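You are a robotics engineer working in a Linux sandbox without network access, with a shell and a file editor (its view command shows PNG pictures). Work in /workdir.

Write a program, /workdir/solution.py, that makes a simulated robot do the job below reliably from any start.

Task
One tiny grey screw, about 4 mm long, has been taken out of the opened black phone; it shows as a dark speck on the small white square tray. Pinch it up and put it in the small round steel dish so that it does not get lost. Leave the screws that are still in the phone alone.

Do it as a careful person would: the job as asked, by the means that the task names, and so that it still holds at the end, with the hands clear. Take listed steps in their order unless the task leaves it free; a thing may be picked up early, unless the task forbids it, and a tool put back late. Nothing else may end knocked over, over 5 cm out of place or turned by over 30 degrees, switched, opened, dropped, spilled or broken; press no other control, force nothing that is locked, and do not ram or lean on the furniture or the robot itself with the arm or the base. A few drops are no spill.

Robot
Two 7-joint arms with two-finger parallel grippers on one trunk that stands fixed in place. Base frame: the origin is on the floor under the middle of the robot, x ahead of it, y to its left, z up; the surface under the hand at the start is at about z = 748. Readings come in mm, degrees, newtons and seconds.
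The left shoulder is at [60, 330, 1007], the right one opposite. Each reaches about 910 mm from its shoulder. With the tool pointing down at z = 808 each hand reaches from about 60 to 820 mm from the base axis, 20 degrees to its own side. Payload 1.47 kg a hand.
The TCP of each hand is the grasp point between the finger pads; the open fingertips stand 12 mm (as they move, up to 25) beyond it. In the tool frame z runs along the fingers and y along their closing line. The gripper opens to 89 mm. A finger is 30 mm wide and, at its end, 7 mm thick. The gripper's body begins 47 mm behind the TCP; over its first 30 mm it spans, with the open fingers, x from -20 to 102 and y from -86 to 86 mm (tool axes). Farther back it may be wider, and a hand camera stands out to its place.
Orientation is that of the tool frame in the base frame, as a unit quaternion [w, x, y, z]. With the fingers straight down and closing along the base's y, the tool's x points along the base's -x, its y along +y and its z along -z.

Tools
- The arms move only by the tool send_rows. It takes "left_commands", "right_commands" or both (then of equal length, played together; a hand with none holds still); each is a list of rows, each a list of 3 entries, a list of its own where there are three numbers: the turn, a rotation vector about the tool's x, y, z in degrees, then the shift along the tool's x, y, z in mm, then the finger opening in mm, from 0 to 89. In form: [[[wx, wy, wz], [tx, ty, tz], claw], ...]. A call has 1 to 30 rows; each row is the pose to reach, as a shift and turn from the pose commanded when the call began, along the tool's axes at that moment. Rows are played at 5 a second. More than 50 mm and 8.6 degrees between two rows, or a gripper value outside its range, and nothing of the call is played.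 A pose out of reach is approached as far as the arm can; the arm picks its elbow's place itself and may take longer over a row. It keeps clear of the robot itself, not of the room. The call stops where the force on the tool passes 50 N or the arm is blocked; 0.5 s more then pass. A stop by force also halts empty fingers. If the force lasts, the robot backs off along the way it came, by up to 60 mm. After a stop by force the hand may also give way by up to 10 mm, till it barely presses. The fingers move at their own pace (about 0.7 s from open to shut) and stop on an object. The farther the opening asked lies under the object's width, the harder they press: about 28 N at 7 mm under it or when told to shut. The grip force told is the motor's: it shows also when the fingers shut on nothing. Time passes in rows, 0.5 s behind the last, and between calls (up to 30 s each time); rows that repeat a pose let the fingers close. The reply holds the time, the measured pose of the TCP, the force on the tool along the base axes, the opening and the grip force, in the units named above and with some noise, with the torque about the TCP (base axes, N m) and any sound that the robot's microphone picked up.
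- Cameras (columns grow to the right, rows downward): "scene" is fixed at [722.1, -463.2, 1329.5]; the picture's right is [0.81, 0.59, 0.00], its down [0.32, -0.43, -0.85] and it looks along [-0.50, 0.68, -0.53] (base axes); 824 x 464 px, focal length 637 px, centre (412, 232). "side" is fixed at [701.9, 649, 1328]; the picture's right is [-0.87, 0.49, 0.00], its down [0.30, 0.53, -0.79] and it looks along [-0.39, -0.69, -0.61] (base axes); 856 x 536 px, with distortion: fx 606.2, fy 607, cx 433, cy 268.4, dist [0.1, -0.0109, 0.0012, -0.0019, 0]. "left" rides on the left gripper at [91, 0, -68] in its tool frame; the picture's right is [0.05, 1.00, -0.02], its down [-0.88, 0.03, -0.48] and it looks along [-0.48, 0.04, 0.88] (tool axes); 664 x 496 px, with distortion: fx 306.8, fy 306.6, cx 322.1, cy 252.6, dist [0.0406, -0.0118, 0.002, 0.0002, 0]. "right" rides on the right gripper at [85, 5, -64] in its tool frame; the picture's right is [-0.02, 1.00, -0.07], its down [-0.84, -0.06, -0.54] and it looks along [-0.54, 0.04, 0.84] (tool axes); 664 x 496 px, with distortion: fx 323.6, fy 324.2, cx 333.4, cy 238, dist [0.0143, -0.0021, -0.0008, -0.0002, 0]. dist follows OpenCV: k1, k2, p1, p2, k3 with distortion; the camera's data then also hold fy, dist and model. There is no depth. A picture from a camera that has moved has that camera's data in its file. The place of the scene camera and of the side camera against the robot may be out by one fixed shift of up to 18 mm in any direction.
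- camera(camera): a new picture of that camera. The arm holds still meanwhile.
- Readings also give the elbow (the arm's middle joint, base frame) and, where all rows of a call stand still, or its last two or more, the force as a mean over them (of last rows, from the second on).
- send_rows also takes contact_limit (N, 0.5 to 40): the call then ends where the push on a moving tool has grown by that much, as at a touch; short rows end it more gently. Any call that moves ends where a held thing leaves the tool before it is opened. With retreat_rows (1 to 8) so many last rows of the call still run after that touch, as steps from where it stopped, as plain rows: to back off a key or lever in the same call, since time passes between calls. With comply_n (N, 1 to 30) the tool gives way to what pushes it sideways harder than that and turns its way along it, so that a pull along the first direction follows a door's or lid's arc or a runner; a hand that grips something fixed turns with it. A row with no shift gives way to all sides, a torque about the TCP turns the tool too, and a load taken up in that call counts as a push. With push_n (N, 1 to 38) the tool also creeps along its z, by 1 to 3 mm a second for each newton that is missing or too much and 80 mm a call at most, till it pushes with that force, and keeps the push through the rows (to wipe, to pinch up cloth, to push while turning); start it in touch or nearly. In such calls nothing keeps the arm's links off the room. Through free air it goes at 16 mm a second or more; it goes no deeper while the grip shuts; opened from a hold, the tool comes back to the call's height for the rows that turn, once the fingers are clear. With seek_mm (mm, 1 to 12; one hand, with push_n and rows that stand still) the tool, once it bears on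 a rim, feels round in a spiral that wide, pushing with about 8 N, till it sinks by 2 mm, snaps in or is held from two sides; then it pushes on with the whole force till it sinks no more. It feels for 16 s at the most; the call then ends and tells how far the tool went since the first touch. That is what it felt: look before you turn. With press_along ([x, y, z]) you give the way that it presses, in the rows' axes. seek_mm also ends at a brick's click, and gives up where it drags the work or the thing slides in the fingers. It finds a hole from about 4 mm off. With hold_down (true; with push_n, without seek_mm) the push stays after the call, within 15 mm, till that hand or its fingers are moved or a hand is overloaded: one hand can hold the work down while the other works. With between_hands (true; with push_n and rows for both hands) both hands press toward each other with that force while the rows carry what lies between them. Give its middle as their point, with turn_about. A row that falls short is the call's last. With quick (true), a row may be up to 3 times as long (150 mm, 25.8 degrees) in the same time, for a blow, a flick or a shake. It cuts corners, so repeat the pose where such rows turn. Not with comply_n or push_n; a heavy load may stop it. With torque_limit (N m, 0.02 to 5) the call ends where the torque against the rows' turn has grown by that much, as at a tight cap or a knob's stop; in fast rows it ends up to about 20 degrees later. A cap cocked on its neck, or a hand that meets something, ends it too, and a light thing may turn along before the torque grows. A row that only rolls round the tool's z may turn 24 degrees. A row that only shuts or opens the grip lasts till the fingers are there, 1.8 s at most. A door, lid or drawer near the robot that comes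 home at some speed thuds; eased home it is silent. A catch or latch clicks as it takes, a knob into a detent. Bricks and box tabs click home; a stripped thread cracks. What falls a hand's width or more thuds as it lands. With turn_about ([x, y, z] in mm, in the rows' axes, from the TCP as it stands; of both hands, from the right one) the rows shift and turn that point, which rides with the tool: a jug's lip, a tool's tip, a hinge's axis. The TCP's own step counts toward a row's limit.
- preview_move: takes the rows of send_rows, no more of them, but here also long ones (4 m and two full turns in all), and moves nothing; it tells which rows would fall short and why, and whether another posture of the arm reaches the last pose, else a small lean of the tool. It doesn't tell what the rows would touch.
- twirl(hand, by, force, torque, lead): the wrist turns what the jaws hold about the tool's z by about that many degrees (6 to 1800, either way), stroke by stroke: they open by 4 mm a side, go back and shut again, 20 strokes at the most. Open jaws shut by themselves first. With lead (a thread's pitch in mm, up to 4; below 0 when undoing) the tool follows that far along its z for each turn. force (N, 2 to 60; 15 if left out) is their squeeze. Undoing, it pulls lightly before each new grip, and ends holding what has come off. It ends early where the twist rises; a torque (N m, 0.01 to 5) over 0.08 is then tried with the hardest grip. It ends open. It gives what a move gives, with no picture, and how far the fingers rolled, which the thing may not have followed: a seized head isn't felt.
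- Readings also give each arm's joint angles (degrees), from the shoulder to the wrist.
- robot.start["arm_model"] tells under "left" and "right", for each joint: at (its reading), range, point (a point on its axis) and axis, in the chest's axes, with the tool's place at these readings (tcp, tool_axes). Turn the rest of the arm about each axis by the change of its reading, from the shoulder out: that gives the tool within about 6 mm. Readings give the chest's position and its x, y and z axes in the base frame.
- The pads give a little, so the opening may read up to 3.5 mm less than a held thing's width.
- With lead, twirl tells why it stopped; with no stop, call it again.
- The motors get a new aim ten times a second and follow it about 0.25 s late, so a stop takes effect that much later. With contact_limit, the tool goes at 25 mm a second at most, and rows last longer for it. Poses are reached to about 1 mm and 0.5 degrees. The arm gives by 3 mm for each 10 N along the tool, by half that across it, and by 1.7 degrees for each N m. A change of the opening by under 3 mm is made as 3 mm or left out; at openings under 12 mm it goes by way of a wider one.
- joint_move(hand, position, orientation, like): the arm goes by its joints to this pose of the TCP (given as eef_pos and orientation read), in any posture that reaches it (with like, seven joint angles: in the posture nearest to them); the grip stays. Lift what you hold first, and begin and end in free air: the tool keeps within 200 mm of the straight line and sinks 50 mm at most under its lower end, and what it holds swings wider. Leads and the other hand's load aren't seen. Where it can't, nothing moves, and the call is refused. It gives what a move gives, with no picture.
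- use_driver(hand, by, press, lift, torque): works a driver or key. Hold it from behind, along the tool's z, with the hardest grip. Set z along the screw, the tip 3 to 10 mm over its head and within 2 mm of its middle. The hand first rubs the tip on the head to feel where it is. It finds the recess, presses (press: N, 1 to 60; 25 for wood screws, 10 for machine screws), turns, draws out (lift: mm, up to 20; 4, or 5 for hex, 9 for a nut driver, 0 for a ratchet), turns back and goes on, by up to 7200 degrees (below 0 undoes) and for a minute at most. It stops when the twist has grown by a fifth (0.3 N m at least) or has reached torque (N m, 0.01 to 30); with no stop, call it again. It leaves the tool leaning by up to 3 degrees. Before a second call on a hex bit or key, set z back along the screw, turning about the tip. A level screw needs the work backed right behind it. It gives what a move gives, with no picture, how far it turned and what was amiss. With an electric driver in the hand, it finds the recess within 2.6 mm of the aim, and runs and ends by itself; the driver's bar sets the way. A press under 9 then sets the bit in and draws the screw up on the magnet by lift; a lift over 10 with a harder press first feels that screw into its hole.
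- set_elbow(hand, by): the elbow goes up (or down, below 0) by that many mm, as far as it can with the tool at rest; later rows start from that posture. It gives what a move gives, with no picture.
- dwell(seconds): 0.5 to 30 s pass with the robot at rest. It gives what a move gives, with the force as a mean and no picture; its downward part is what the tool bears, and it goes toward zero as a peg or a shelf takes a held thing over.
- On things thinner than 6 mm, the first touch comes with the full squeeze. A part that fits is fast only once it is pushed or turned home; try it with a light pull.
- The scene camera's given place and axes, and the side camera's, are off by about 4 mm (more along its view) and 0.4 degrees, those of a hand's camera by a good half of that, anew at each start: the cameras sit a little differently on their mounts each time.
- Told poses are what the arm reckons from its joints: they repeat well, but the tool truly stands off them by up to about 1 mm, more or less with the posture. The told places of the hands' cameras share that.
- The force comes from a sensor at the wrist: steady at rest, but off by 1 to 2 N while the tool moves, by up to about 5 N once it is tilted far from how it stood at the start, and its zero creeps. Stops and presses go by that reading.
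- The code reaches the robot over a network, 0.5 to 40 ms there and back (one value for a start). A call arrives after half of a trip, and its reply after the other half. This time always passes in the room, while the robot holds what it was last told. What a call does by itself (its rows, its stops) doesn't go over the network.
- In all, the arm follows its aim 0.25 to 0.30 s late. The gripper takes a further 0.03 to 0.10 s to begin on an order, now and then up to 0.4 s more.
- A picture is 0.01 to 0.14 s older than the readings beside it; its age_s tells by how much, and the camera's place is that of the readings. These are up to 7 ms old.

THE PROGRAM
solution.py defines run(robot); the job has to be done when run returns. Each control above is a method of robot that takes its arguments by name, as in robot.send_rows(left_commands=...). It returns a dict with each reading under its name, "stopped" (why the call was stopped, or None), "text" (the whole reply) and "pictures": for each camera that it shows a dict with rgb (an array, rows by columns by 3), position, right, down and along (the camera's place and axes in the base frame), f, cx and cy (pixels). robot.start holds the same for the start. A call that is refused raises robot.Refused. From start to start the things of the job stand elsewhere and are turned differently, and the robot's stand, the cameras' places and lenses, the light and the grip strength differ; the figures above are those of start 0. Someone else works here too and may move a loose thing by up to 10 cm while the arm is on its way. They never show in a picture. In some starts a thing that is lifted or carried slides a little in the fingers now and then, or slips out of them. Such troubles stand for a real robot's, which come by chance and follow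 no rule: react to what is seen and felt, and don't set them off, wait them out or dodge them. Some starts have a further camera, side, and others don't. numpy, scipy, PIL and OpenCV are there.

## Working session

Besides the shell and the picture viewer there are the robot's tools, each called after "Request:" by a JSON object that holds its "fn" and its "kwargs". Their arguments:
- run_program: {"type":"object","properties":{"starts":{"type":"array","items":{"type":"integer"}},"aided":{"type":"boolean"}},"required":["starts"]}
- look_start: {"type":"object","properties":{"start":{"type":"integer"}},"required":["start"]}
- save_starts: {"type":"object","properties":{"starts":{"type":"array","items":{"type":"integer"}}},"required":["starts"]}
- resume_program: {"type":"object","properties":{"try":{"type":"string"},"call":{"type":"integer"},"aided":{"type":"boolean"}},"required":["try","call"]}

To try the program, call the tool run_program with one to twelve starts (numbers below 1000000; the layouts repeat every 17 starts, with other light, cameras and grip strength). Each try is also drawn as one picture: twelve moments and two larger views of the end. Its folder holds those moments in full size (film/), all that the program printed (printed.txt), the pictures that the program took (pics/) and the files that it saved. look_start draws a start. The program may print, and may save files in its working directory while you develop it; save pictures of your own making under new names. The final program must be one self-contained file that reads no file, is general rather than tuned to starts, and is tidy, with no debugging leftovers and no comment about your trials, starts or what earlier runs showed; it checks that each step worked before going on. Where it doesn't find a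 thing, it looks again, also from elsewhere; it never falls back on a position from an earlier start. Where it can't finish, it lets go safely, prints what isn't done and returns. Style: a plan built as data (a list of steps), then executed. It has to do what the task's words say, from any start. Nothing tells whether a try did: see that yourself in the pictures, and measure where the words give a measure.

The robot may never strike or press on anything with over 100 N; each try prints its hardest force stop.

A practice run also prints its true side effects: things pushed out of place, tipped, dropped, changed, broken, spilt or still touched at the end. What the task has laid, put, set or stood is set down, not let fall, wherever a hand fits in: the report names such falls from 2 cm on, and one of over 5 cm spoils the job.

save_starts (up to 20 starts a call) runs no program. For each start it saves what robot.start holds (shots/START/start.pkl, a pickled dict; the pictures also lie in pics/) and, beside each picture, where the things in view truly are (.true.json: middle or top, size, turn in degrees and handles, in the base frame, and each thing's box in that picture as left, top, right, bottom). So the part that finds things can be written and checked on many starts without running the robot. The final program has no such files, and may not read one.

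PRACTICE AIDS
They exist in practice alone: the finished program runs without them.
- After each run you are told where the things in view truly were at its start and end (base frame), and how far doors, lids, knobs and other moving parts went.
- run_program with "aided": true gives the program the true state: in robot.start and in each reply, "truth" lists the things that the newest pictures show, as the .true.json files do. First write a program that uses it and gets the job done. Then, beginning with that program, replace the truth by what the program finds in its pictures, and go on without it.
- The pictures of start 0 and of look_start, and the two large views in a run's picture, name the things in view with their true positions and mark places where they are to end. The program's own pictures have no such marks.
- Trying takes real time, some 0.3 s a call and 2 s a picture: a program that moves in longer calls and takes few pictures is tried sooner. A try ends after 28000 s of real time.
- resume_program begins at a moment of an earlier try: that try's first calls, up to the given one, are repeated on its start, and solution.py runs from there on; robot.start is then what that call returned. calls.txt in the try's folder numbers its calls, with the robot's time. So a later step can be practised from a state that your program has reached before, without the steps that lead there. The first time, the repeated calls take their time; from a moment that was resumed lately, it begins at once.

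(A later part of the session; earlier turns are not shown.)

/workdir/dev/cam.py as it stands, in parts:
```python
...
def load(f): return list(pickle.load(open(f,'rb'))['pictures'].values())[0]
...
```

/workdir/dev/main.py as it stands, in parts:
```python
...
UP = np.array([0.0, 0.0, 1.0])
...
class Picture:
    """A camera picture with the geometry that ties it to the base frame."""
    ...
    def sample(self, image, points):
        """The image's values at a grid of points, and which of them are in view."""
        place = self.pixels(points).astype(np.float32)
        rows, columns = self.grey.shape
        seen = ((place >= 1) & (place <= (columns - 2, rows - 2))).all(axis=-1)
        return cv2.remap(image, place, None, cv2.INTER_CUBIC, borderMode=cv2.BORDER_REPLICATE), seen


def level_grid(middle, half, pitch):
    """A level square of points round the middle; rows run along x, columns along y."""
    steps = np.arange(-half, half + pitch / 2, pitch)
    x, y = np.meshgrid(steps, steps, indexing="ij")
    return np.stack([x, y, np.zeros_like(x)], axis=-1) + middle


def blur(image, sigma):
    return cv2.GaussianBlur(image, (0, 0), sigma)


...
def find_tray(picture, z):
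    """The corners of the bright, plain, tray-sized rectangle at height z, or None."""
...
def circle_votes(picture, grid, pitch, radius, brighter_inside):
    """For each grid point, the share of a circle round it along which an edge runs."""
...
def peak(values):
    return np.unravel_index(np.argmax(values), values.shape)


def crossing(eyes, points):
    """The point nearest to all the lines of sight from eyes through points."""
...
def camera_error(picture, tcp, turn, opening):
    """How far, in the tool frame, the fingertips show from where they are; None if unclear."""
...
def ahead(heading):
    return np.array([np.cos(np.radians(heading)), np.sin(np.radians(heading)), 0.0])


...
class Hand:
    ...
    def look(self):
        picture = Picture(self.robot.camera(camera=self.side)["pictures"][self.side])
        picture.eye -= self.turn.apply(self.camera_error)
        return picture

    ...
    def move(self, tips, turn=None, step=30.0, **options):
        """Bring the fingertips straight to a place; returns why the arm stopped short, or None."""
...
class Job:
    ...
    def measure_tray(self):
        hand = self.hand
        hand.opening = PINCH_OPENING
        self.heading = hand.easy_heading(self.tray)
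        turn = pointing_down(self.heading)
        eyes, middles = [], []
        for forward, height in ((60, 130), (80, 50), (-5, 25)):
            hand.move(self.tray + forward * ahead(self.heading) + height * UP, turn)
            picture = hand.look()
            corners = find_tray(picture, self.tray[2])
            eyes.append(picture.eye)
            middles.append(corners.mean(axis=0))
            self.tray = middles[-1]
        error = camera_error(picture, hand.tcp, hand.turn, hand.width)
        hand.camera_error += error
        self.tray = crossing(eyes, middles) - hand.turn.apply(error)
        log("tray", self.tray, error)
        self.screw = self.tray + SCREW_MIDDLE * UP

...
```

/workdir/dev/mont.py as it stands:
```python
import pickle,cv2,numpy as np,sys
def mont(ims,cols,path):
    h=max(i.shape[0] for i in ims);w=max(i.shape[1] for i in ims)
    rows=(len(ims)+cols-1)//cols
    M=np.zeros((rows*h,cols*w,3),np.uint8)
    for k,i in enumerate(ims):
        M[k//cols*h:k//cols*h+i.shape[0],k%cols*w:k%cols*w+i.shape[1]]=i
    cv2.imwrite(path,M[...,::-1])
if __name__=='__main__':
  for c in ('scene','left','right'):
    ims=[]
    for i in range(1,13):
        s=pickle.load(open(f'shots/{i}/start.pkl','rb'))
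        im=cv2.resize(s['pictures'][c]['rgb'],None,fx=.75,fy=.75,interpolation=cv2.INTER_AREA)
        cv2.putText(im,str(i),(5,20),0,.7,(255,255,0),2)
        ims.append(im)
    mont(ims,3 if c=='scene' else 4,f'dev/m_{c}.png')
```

View /workdir/dev/m.png

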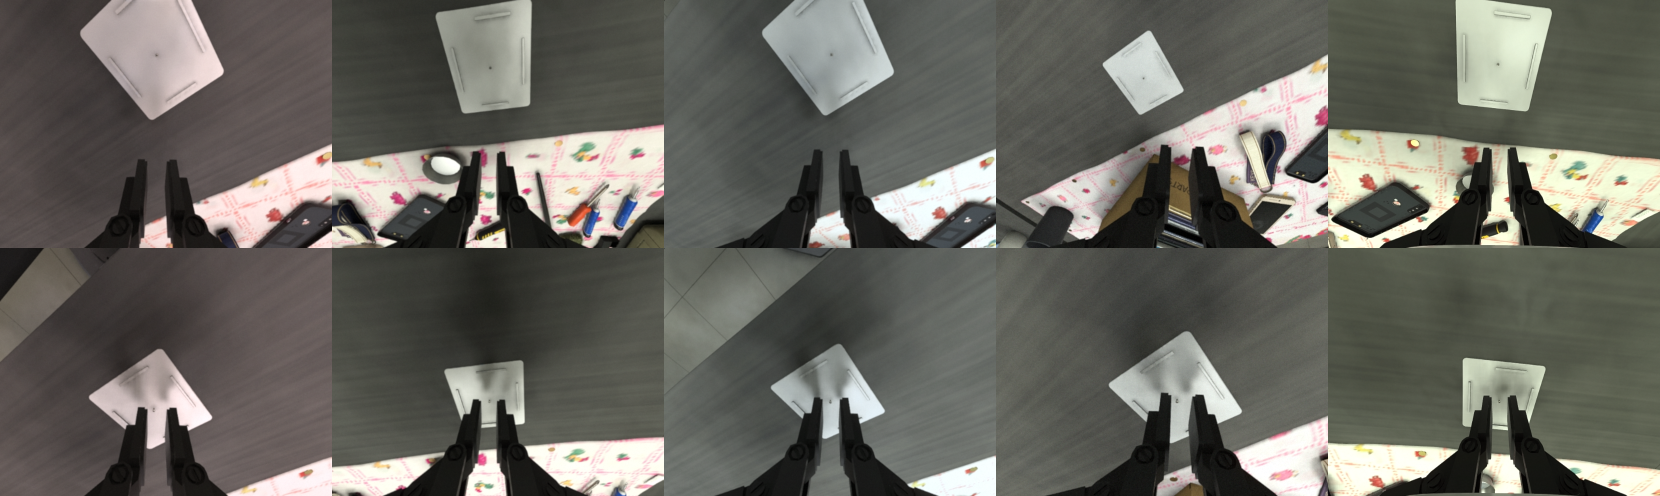

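```bash
cd /workdir; cat runs/008_start6/log.txt; python - <<'E'
s=open('dev/main.py').read()
a=s.index("        for forward, height in ((60, 130)");b=s.index("        error = camera_error(picture")
s=s[:a]+'''        for sideways, height in ((0, 130), (70, 80), (-70, 80)):
            hand.move(self.tray + 40 * ahead(self.heading) + sideways * ahead(self.heading + 90) + height * UP, turn)
            picture = hand.look()
            corners = find_tray(picture, self.tray[2])
            eyes.append(picture.eye)
            middles.append(corners.mean(axis=0))
            self.tray = middles[-1]
        hand.move(crossing(eyes, middles) + 25 * UP - 5 * ahead(self.heading))
        picture = hand.look()
'''+s[b:]
open('dev/main.py','w').write(s)
E
cat dev/main.py dev/wrap.py > solution.py
```

```text
survey [458.9, -244.9, 750.0] [656.0, 114.0, 750.0]
  ROW r 3.50 [339.7, -460.3, 1082.4] F -0.20 w 88.70 j7 -122.90 
  ROW l 6.80 [498.8, -220.6, 923.7] F -0.30 w 13.60 j7 -159.40 
  CAM 1 left dish=[653, 105, 760] tray=[458, -254, 754]
  ROW l 7.70 [498.1, -222.5, 921.2] F 0.00 w 13.60 j7 -159.30 
  CAM 2 left dish=[653, 105, 760] tray=[458, -254, 754]
  ROW l 9.70 [452.9, -248.8, 799.6] F 0.10 w 13.60 j7 -159.50 
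  CAM 3 left screw=[458, -254, 755] dish=[653, 105, 760] tray=[458, -254, 754]
```

Request:
{"fn": "run_program", "kwargs": {"starts": [2,3], "aided": true}}

```text
start 2: the program ran to its end; ended at 39 s after 28 calls; force stops 0; side effects: none; picture: runs/009_start2/film.png
truly, at the start (base frame, mm): screw dish middle [534.0, 31.0, 763.0], turned 71.0 degrees; battery tray middle [417.0, 117.0, 756.0], turned 88.0 degrees; bottle cap middle [574.0, 472.0, 891.0], turned 83.0 degrees; wrist strap middle [622.0, -185.0, 764.0], its own corners [[694.0, -200.0, 763.0], [695.0, -180.0, 763.0], [695.0, -180.0, 762.0], [694.0, -200.0, 762.0]], 54% lying open; wrist strap middle [634.0, -164.0, 763.0], its own corners [[696.0, -193.0, 759.0], [702.0, -173.0, 759.0], [702.0, -173.0, 757.0], [696.0, -193.0, 757.0]], 61% lying open; key tag middle [642.0, -193.0, 758.0], turned to -0.3 degrees (shut -85.0, open 85.0); back cover middle [659.0, -67.0, 760.0], turned -143.0 degrees; phone middle [545.0, -373.0, 795.0], turned 152.0 degrees; distilled water bottle middle [574.0, 472.0, 825.0], turned 83.0 degrees; phone middle [555.0, -378.0, 796.0], turned 152.0 degrees; phone middle [565.0, -377.0, 796.0], turned 152.0 degrees; phone middle [574.0, -381.0, 796.0], turned 152.0 degrees; phone frame middle [584.0, -381.0, 796.0], turned 152.0 degrees; key ring middle [706.0, -190.0, 758.0], turned 84.0 degrees; phone middle [596.0, -380.0, 792.0], turned 152.0 degrees; phone middle [606.0, -375.0, 791.0], turned 152.0 degrees
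truly, at the end (base frame, mm): loose screw middle [522.0, 31.0, 761.0], turned 107.0 degrees; screw dish middle [531.0, 32.0, 763.0], turned 74.0 degrees; back cover middle [659.0, -67.0, 760.0], turned -143.0 degrees; black screwdriver middle [715.0, 67.0, 763.0], turned -60.0 degrees; swivel cap middle [678.0, 129.0, 763.0], turned to 0.0 degrees (shut 0.0, open 360.0); battery tray middle [418.0, 117.0, 756.0], turned 88.0 degrees; wrist strap middle [634.0, -164.0, 763.0], its own corners [[696.0, -193.0, 759.0], [702.0, -173.0, 759.0], [702.0, -173.0, 757.0], [696.0, -193.0, 757.0]], 61% lying open; long brush middle [697.0, 176.0, 762.0], turned 7.0 degrees; wrist strap middle [622.0, -185.0, 764.0], its own corners [[694.0, -200.0, 763.0], [695.0, -180.0, 763.0], [695.0, -180.0, 762.0], [694.0, -200.0, 762.0]], 54% lying open; key tag middle [642.0, -193.0, 758.0], turned to -0.3 degrees (shut -85.0, open 85.0); tweezer leg middle [778.0, 126.0, 761.0], turned to -0.0 degrees (shut 0.0, open 4.0); tweezers middle [787.0, 127.0, 757.0], turned 28.0 degrees; orange screwdriver middle [662.0, 243.0, 762.0], turned 157.0 degrees; key ring middle [706.0, -190.0, 758.0], turned 84.0 degrees; phone battery middle [836.0, -27.0, 762.0], turned -16.0 degrees; speaker cover middle [821.0, -78.0, 763.0], turned -16.0 degrees
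truly, parts that move: key tag turns from -85 (shut) to 85 (open) degrees: -0.3 at the start, -0.3 to -0.3 on the way, -0.3 at the end; swivel cap turns from 0 (shut) to 360 (open) degrees: 0 at the start, 0 to 0 on the way, 0 at the end; tweezer leg turns from 0 (shut) to 4 (open) degrees: -0 at the start, -0 to -0 on the way, -0 at the end; swivel cap turns from 0 (shut) to 360 (open) degrees: 0 at the start, 0 to 0 on the way, 0 at the end; swivel cap turns from 0 (shut) to 360 (open) degrees: -0 at the start, -0 to -0 on the way, -0 at the end; swivel cap turns from 0 (shut) to 360 (open) degrees: 0 at the start, 0 to 0 on the way, 0 at the end
Done: the screw is in the dish.

start 3: the program ran to its end; ended at 39 s after 30 calls; force stops 0; side effects: none; picture: runs/009_start3/film.png
truly, at the start (base frame, mm): screw dish middle [787.0, 92.0, 765.0], turned -55.0 degrees; battery tray middle [465.0, -121.0, 758.0], turned 97.0 degrees; bottle cap middle [568.0, 477.0, 893.0], turned 64.0 degrees; phone middle [765.0, -314.0, 797.0], turned 136.0 degrees; distilled water bottle middle [568.0, 477.0, 827.0], turned 64.0 degrees; phone middle [772.0, -322.0, 798.0], turned 136.0 degrees; phone middle [782.0, -326.0, 798.0], turned 136.0 degrees; phone middle [789.0, -333.0, 798.0], turned 136.0 degrees; phone frame middle [798.0, -338.0, 799.0], turned 136.0 degrees; wrist strap middle [791.0, -181.0, 766.0], its own corners [[865.0, -185.0, 765.0], [863.0, -165.0, 765.0], [863.0, -165.0, 763.0], [865.0, -185.0, 763.0]], 54% lying open; blue cross screwdriver middle [752.0, 291.0, 764.0], turned -134.0 degrees; phone middle [810.0, -341.0, 794.0], turned 136.0 degrees; wrist strap middle [800.0, -158.0, 764.0], its own corners [[865.0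, -178.0, 760.0], [868.0, -156.0, 760.0], [868.0, -157.0, 759.0], [865.0, -178.0, 759.0]], 61% lying open; orange screwdriver middle [769.0, 235.0, 764.0], turned -165.0 degrees
truly, at the end (base frame, mm): loose screw middle [780.0, 92.0, 763.0], turned 106.0 degrees; screw dish middle [787.0, 92.0, 765.0], turned -55.0 degrees; black screwdriver middle [883.0, 102.0, 765.0], turned -72.0 degrees; swivel cap middle [861.0, 171.0, 765.0], turned to 0.0 degrees (shut 0.0, open 360.0); long brush middle [834.0, 196.0, 763.0], turned 4.0 degrees; tweezer leg middle [952.0, 150.0, 763.0], turned to -0.0 degrees (shut 0.0, open 4.0); tweezers middle [960.0, 148.0, 759.0], turned 4.0 degrees; orange screwdriver middle [769.0, 235.0, 764.0], turned -165.0 degrees; back cover middle [809.0, -59.0, 762.0], turned -134.0 degrees; speaker cover middle [940.0, -35.0, 764.0], turned -40.0 degrees; phone battery middle [974.0, 6.0, 764.0], turned -40.0 degrees; open phone middle [982.0, 15.0, 761.0], turned -40.0 degrees; blue star screwdriver middle [787.0, 276.0, 764.0], turned -160.0 degrees; board cover middle [1012.0, 52.0, 765.0], turned -40.0 degrees; paint brush middle [961.0, 265.0, 764.0], turned -169.0 degrees; swivel cap middle [844.0, 297.0, 764.0], turned to 0.0 degrees (shut 0.0, open 360.0)
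truly, parts that move: key tag turns from -85 (shut) to 85 (open) degrees: -0.3 at the start, -0.3 to -0.3 on the way, -0.3 at the end; swivel cap turns from 0 (shut) to 360 (open) degrees: 0 at the start, 0 to 0 on the way, 0 at the end; tweezer leg turns from 0 (shut) to 4 (open) degrees: -0 at the start, -0 to -0 on the way, -0 at the end; swivel cap turns from 0 (shut) to 360 (open) degrees: 0 at the start, 0 to 0 on the way, 0 at the end
Done: the screw is in the dish.
```

```bash
cd /workdir; cat runs/009*/log.txt
```

```text
survey [411.6, 118.8, 755.0] [528.0, 32.0, 755.0]
  ROW r 4.10 [339.8, -459.7, 1081.8] F 0.30 w 88.80 j7 -147.30 
  ROW l 6.40 [451.6, 111.6, 910.4] F -0.30 w 13.60 j7 -161.00 
  CAM 1 left dish=[534, 31, 763] tray=[417, 117, 756]
  ROW l 8.00 [467.5, 178.2, 860.2] F -0.40 w 13.60 j7 -174.20 
  CAM 2 left dish=[534, 31, 763] tray=[417, 117, 756]
  ROW l 10.00 [441.1, 38.9, 860.0] F -0.40 w 13.60 j7 -165.50 
  CAM 3 left dish=[534, 31, 763] tray=[417, 117, 756]
  ROW l 11.80 [408.8, 117.9, 809.5] F -0.10 w 13.60 j7 -167.50 
  CAM 4 left screw=[417, 117, 758] dish=[534, 31, 763] tray=[417, 117, 756]
cal 24.12 -14.56 13.92 0.88 15.58 12.44
tray [414.5, 117.3, 757.8] [0.0, -0.3, -0.9]
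  ROW l 13.10 [458.3, 108.6, 803.2] F 0.30 w 13.60 j7 -174.90 
  CAM 5 left screw=[417, 117, 758] dish=[534, 31, 763] tray=[417, 117, 756]
specks 0.26 [415.6, 117.5, 759.8] 1.40 167.39
  ROW l 14.70 [418.9, 117.0, 791.8] F 0.00 w 13.60 j7 -170.40 
  ROW l 19.50 [419.4, 116.5, 781.2] F 0.30 w 13.60 j7 -172.30  row 21 (left hand): the force on the tool changed by as much as was asked; the 
touch [419.5, 116.5, 756.2] [419.5, 116.7, 766.8]
  CAM 6 left screw=[417, 117, 758] dish=[534, 31, 763] tray=[417, 117, 756]
between 0.12 [5.1, 0.1, -3.6]
  ROW l 21.00 [419.4, 116.5, 781.2] F 0.00 w 2.40 j7 -172.30 
  ROW l 23.20 [420.1, 117.2, 813.2] F -0.30 w 2.40 j7 -166.40 
  ROW l 25.50 [528.3, 32.2, 815.6] F 0.00 w 2.40 j7 -172.50 
  CAM 7 left dish=[534, 31, 763] tray=[418, 117, 756]
dish [530.7, 31.7, 758.8] 0.70
  ROW l 27.90 [531.1, 32.4, 791.7] F -0.40 w 2.40 j7 -172.00 
  ROW l 31.00 [530.6, 31.5, 785.4] F 0.10 w 2.40 j7 -170.50  row 13 (left hand): the force on the tool changed by as much as was asked; the 
  CAM 8 left dish=[534, 31, 763] tray=[418, 117, 756]
lowered True [530.6, 31.5, 760.4] [530.4, 31.4, 758.8] 0.53
  ROW l 32.10 [530.7, 31.7, 786.4] F -0.20 w 2.40 j7 -170.50 
  ROW l 33.50 [530.6, 31.7, 786.3] F -0.30 w 8.00 j7 -170.50 
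  ROW l 35.60 [530.4, 32.0, 818.8] F -0.10 w 8.00 j7 -169.10 
  CAM 9 left screw=[522, 31, 761]t80 dish=[531, 32, 763] tray=[418, 117, 756]
in dish 0.37 [521.9, 30.7, 758.8] 1.94 -159.14 0.10 [542.5, 13.1, 758.8] 1.92 155.19
  ROW l 37.00 [569.6, 23.3, 815.5] F 0.10 w 8.00 j7 -170.00 
  CAM 10 left screw=[522, 31, 761]t80 dish=[531, 32, 763] tray=[418, 117, 756]
in dish 0.09 [520.2, 31.7, 758.8] 2.08 70.70 0.09 [543.8, 22.5, 758.8] 1.49 79.12
  ROW l 38.50 [570.1, 24.1, 895.9] F -0.20 w 8.00 j7 -168.80 
PRINT Done: the screw is in the dish.
survey [468.3, -120.1, 749.6] [796.0, 98.0, 749.6]
  ROW r 3.30 [339.6, -459.8, 1082.4] F -0.20 w 88.90 j7 -123.20 
  ROW l 6.40 [503.7, -138.6, 905.1] F -0.10 w 13.70 j7 -164.60 
  CAM 1 left dish=[787, 92, 765] tray=[465, -121, 758]
  ROW l 8.00 [535.4, -77.0, 854.7] F -0.20 w 13.70 j7 -171.00 
  CAM 2 left screw=[465, -121, 759] dish=[787, 92, 765] tray=[465, -121, 758]
  ROW l 10.00 [469.0, -204.6, 854.9] F -0.40 w 13.70 j7 -158.10 
  CAM 3 left screw=[465, -121, 759] dish=[787, 92, 765] tray=[465, -121, 758]
  ROW l 11.70 [460.8, -117.8, 808.1] F -0.20 w 13.70 j7 -163.90 
  CAM 4 left screw=[465, -121, 759] dish=[787, 92, 765] tray=[465, -121, 758]
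cal 21.99 -13.20 13.93 -0.56 15.70 20.04
tray [465.8, -120.1, 754.9] [0.0, 0.4, -3.0]
  ROW l 13.10 [505.8, -140.7, 800.2] F -0.10 w 13.70 j7 -164.90 
  CAM 5 left screw=[465, -121, 759] dish=[787, 92, 765] tray=[465, -121, 758]
specks 0.26 [466.0, -120.9, 756.9] 1.36 167.32 0.03 [475.8, -140.5, 756.9] 1.39 170.56
  ROW l 14.70 [469.5, -123.1, 788.6] F -0.10 w 13.70 j7 -164.60 
  ROW l 17.80 [469.6, -123.1, 783.1] F 0.50 w 13.70 j7 -164.60  row 13 (left hand): the force on the tool changed by as much as was asked; the 
touch [469.6, -123.1, 758.1] [469.6, -122.8, 763.9]
  CAM 6 left screw=[465, -121, 759] dish=[787, 92, 765] tray=[465, -121, 758]
between 0.15 [5.6, -0.0, 1.2]
  ROW l 19.40 [469.6, -123.1, 783.2] F -0.10 w 2.30 j7 -164.60 
  ROW l 21.50 [469.4, -122.7, 815.6] F -0.30 w 2.30 j7 -164.00 
  ROW l 26.40 [786.6, 97.4, 811.5] F -0.50 w 2.30 j7 -161.10 
  CAM 7 left screw=[790, 97, 788]t22 dish=[787, 92, 765]
dish [788.7, 92.7, 755.9] 0.74
  ROW l 27.60 [779.8, 92.9, 811.5] F -0.30 w 2.30 j7 -161.30 
  CAM 8 left screw=[783, 93, 788]t21 dish=[787, 92, 765]
dish [789.4, 92.4, 755.9] 0.70
  ROW l 30.10 [781.1, 92.3, 790.2] F 3.50 w 2.30 j7 -161.00 
  ROW l 31.60 [781.3, 92.4, 790.2] F 0.40 w 2.30 j7 -161.00  row 5 (left hand): the force on the tool changed by as much as was asked; the c
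  CAM 9 left screw=[784, 92, 766]t21 dish=[787, 92, 764]
lowered True [790.1, 92.6, 766.8] [788.1, 92.1, 755.9] 0.54
  ROW l 32.80 [780.2, 91.9, 791.4] F -0.30 w 2.30 j7 -161.00 
  ROW l 34.10 [780.2, 91.9, 791.4] F -0.30 w 8.00 j7 -161.00 
  ROW l 36.20 [780.6, 92.3, 823.8] F -0.50 w 8.00 j7 -160.90 
  CAM 10 left screw=[780, 92, 763]t79 dish=[787, 92, 765]
in dish 0.46 [785.7, 91.7, 755.9] 1.57 -174.78 0.09 [770.2, 104.0, 755.9] 2.37 62.91
  ROW l 37.60 [817.9, 93.4, 810.6] F -0.30 w 8.00 j7 -159.60 
  CAM 11 left screw=[780, 92, 763]t79 dish=[787, 92, 765]
in dish 0.35 [785.5, 91.7, 755.9] 1.17 157.36 0.22 [770.4, 102.4, 755.9] 3.31 61.92
  ROW l 39.20 [817.8, 93.1, 890.7] F -0.50 w 8.00 j7 -159.70 
PRINT Done: the screw is in the dish.
```

```bash
cd /workdir; cat > /tmp/t.py <<'E'
import sys,glob,pickle;sys.path.insert(0,'dev')
from main import *
from mont import mont
ims=[]
for f in ['runs/002_start2/snap08.pkl','runs/002_start2/snap09.pkl','runs/002_start2/snap10.pkl','runs/003_start2/snap06.pkl']+[f'runs/009_start2/snap{k:03d}.pkl' for k in (7,8,9,10)]+[f'runs/009_start3/snap{k:03d}.pkl' for k in (8,9,10,11)]:
    r=pickle.load(open(f,'rb'));n,p=list(r['pictures'].items())[0];P=Picture(p)
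    d=[t for t in r['truth'] if t['name']=='screw dish'][0];c=np.array(d['centre'][:2]+[d['centre'][2]+6.7])
    out=[]
    for dz,rs,b in((0,np.arange(24,29,.25),False),(-10,np.arange(17,23,.25),True)):
        g=level_grid(c+[0,0,dz],40,.5)
        v=[blur(circle_votes(P,g,.5,R,b),1) for R in rs];k=np.argmax([x.max() for x in v])
        out.append((float(rs[k]),(g[peak(v[k])]-c)[:2].round(1).tolist(),round(float(v[k].max()),2)))
    print(f,(c-P.eye).round(),out)
    im,_=P.sample(P.rgb,level_grid(c-[0,0,10],42,.25));ims.append(im)
mont(ims,4,'dev/m.png')
E
python /tmp/t.py
```

```text
runs/002_start2/snap08.pkl [  92.   -2. -181.] [(26.0, [-2.0, -1.0], 0.89), (20.0, [-3.0, -1.0], 0.99)]
runs/002_start2/snap09.pkl [  42.   -3. -131.] [(26.5, [-2.0, 0.0], 0.97), (19.75, [-2.5, -0.5], 0.99)]
runs/002_start2/snap10.pkl [  93.   -2. -107.] [(26.25, [-2.0, -0.5], 0.72), (20.0, [-3.0, -0.5], 0.81)]
runs/003_start2/snap06.pkl [  93.   -2. -151.] [(26.25, [-2.0, -0.5], 0.91), (20.0, [-3.0, -0.5], 0.99)]
runs/009_start2/snap007.pkl [  95.  -24. -114.] [(26.0, [-2.5, 0.0], 0.73), (20.0, [-3.5, 0.0], 0.8)]
runs/009_start2/snap008.pkl [ 93. -23. -84.] [(25.25, [-4.5, 0.0], 0.62), (20.5, [-3.0, 0.0], 0.57)]
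runs/009_start2/snap009.pkl [  90.  -23. -117.] [(26.25, [-2.0, 0.0], 0.76), (20.0, [-3.0, -1.0], 0.99)]
runs/009_start2/snap010.pkl [  51.  -14. -114.] [(26.5, [-1.5, 0.0], 0.95), (20.0, [-2.5, -0.5], 0.82)]
runs/009_start3/snap008.pkl [114.   1. -73.] [(26.0, [-1.5, 0.5], 0.71), (19.75, [-2.5, 0.5], 0.85)]
runs/009_start3/snap009.pkl [112.   2. -53.] [(26.0, [-0.5, 0.0], 0.62), (20.25, [-2.0, 0.5], 0.65)]
runs/009_start3/snap010.pkl [113.   2. -85.] [(26.0, [-0.5, 1.0], 0.8), (19.75, [-2.0, 0.5], 0.93)]
runs/009_start3/snap011.pkl [ 78.   1. -64.] [(26.5, [0.5, 0.5], 0.8), (19.25, [-2.0, 0.5], 0.74)]
```

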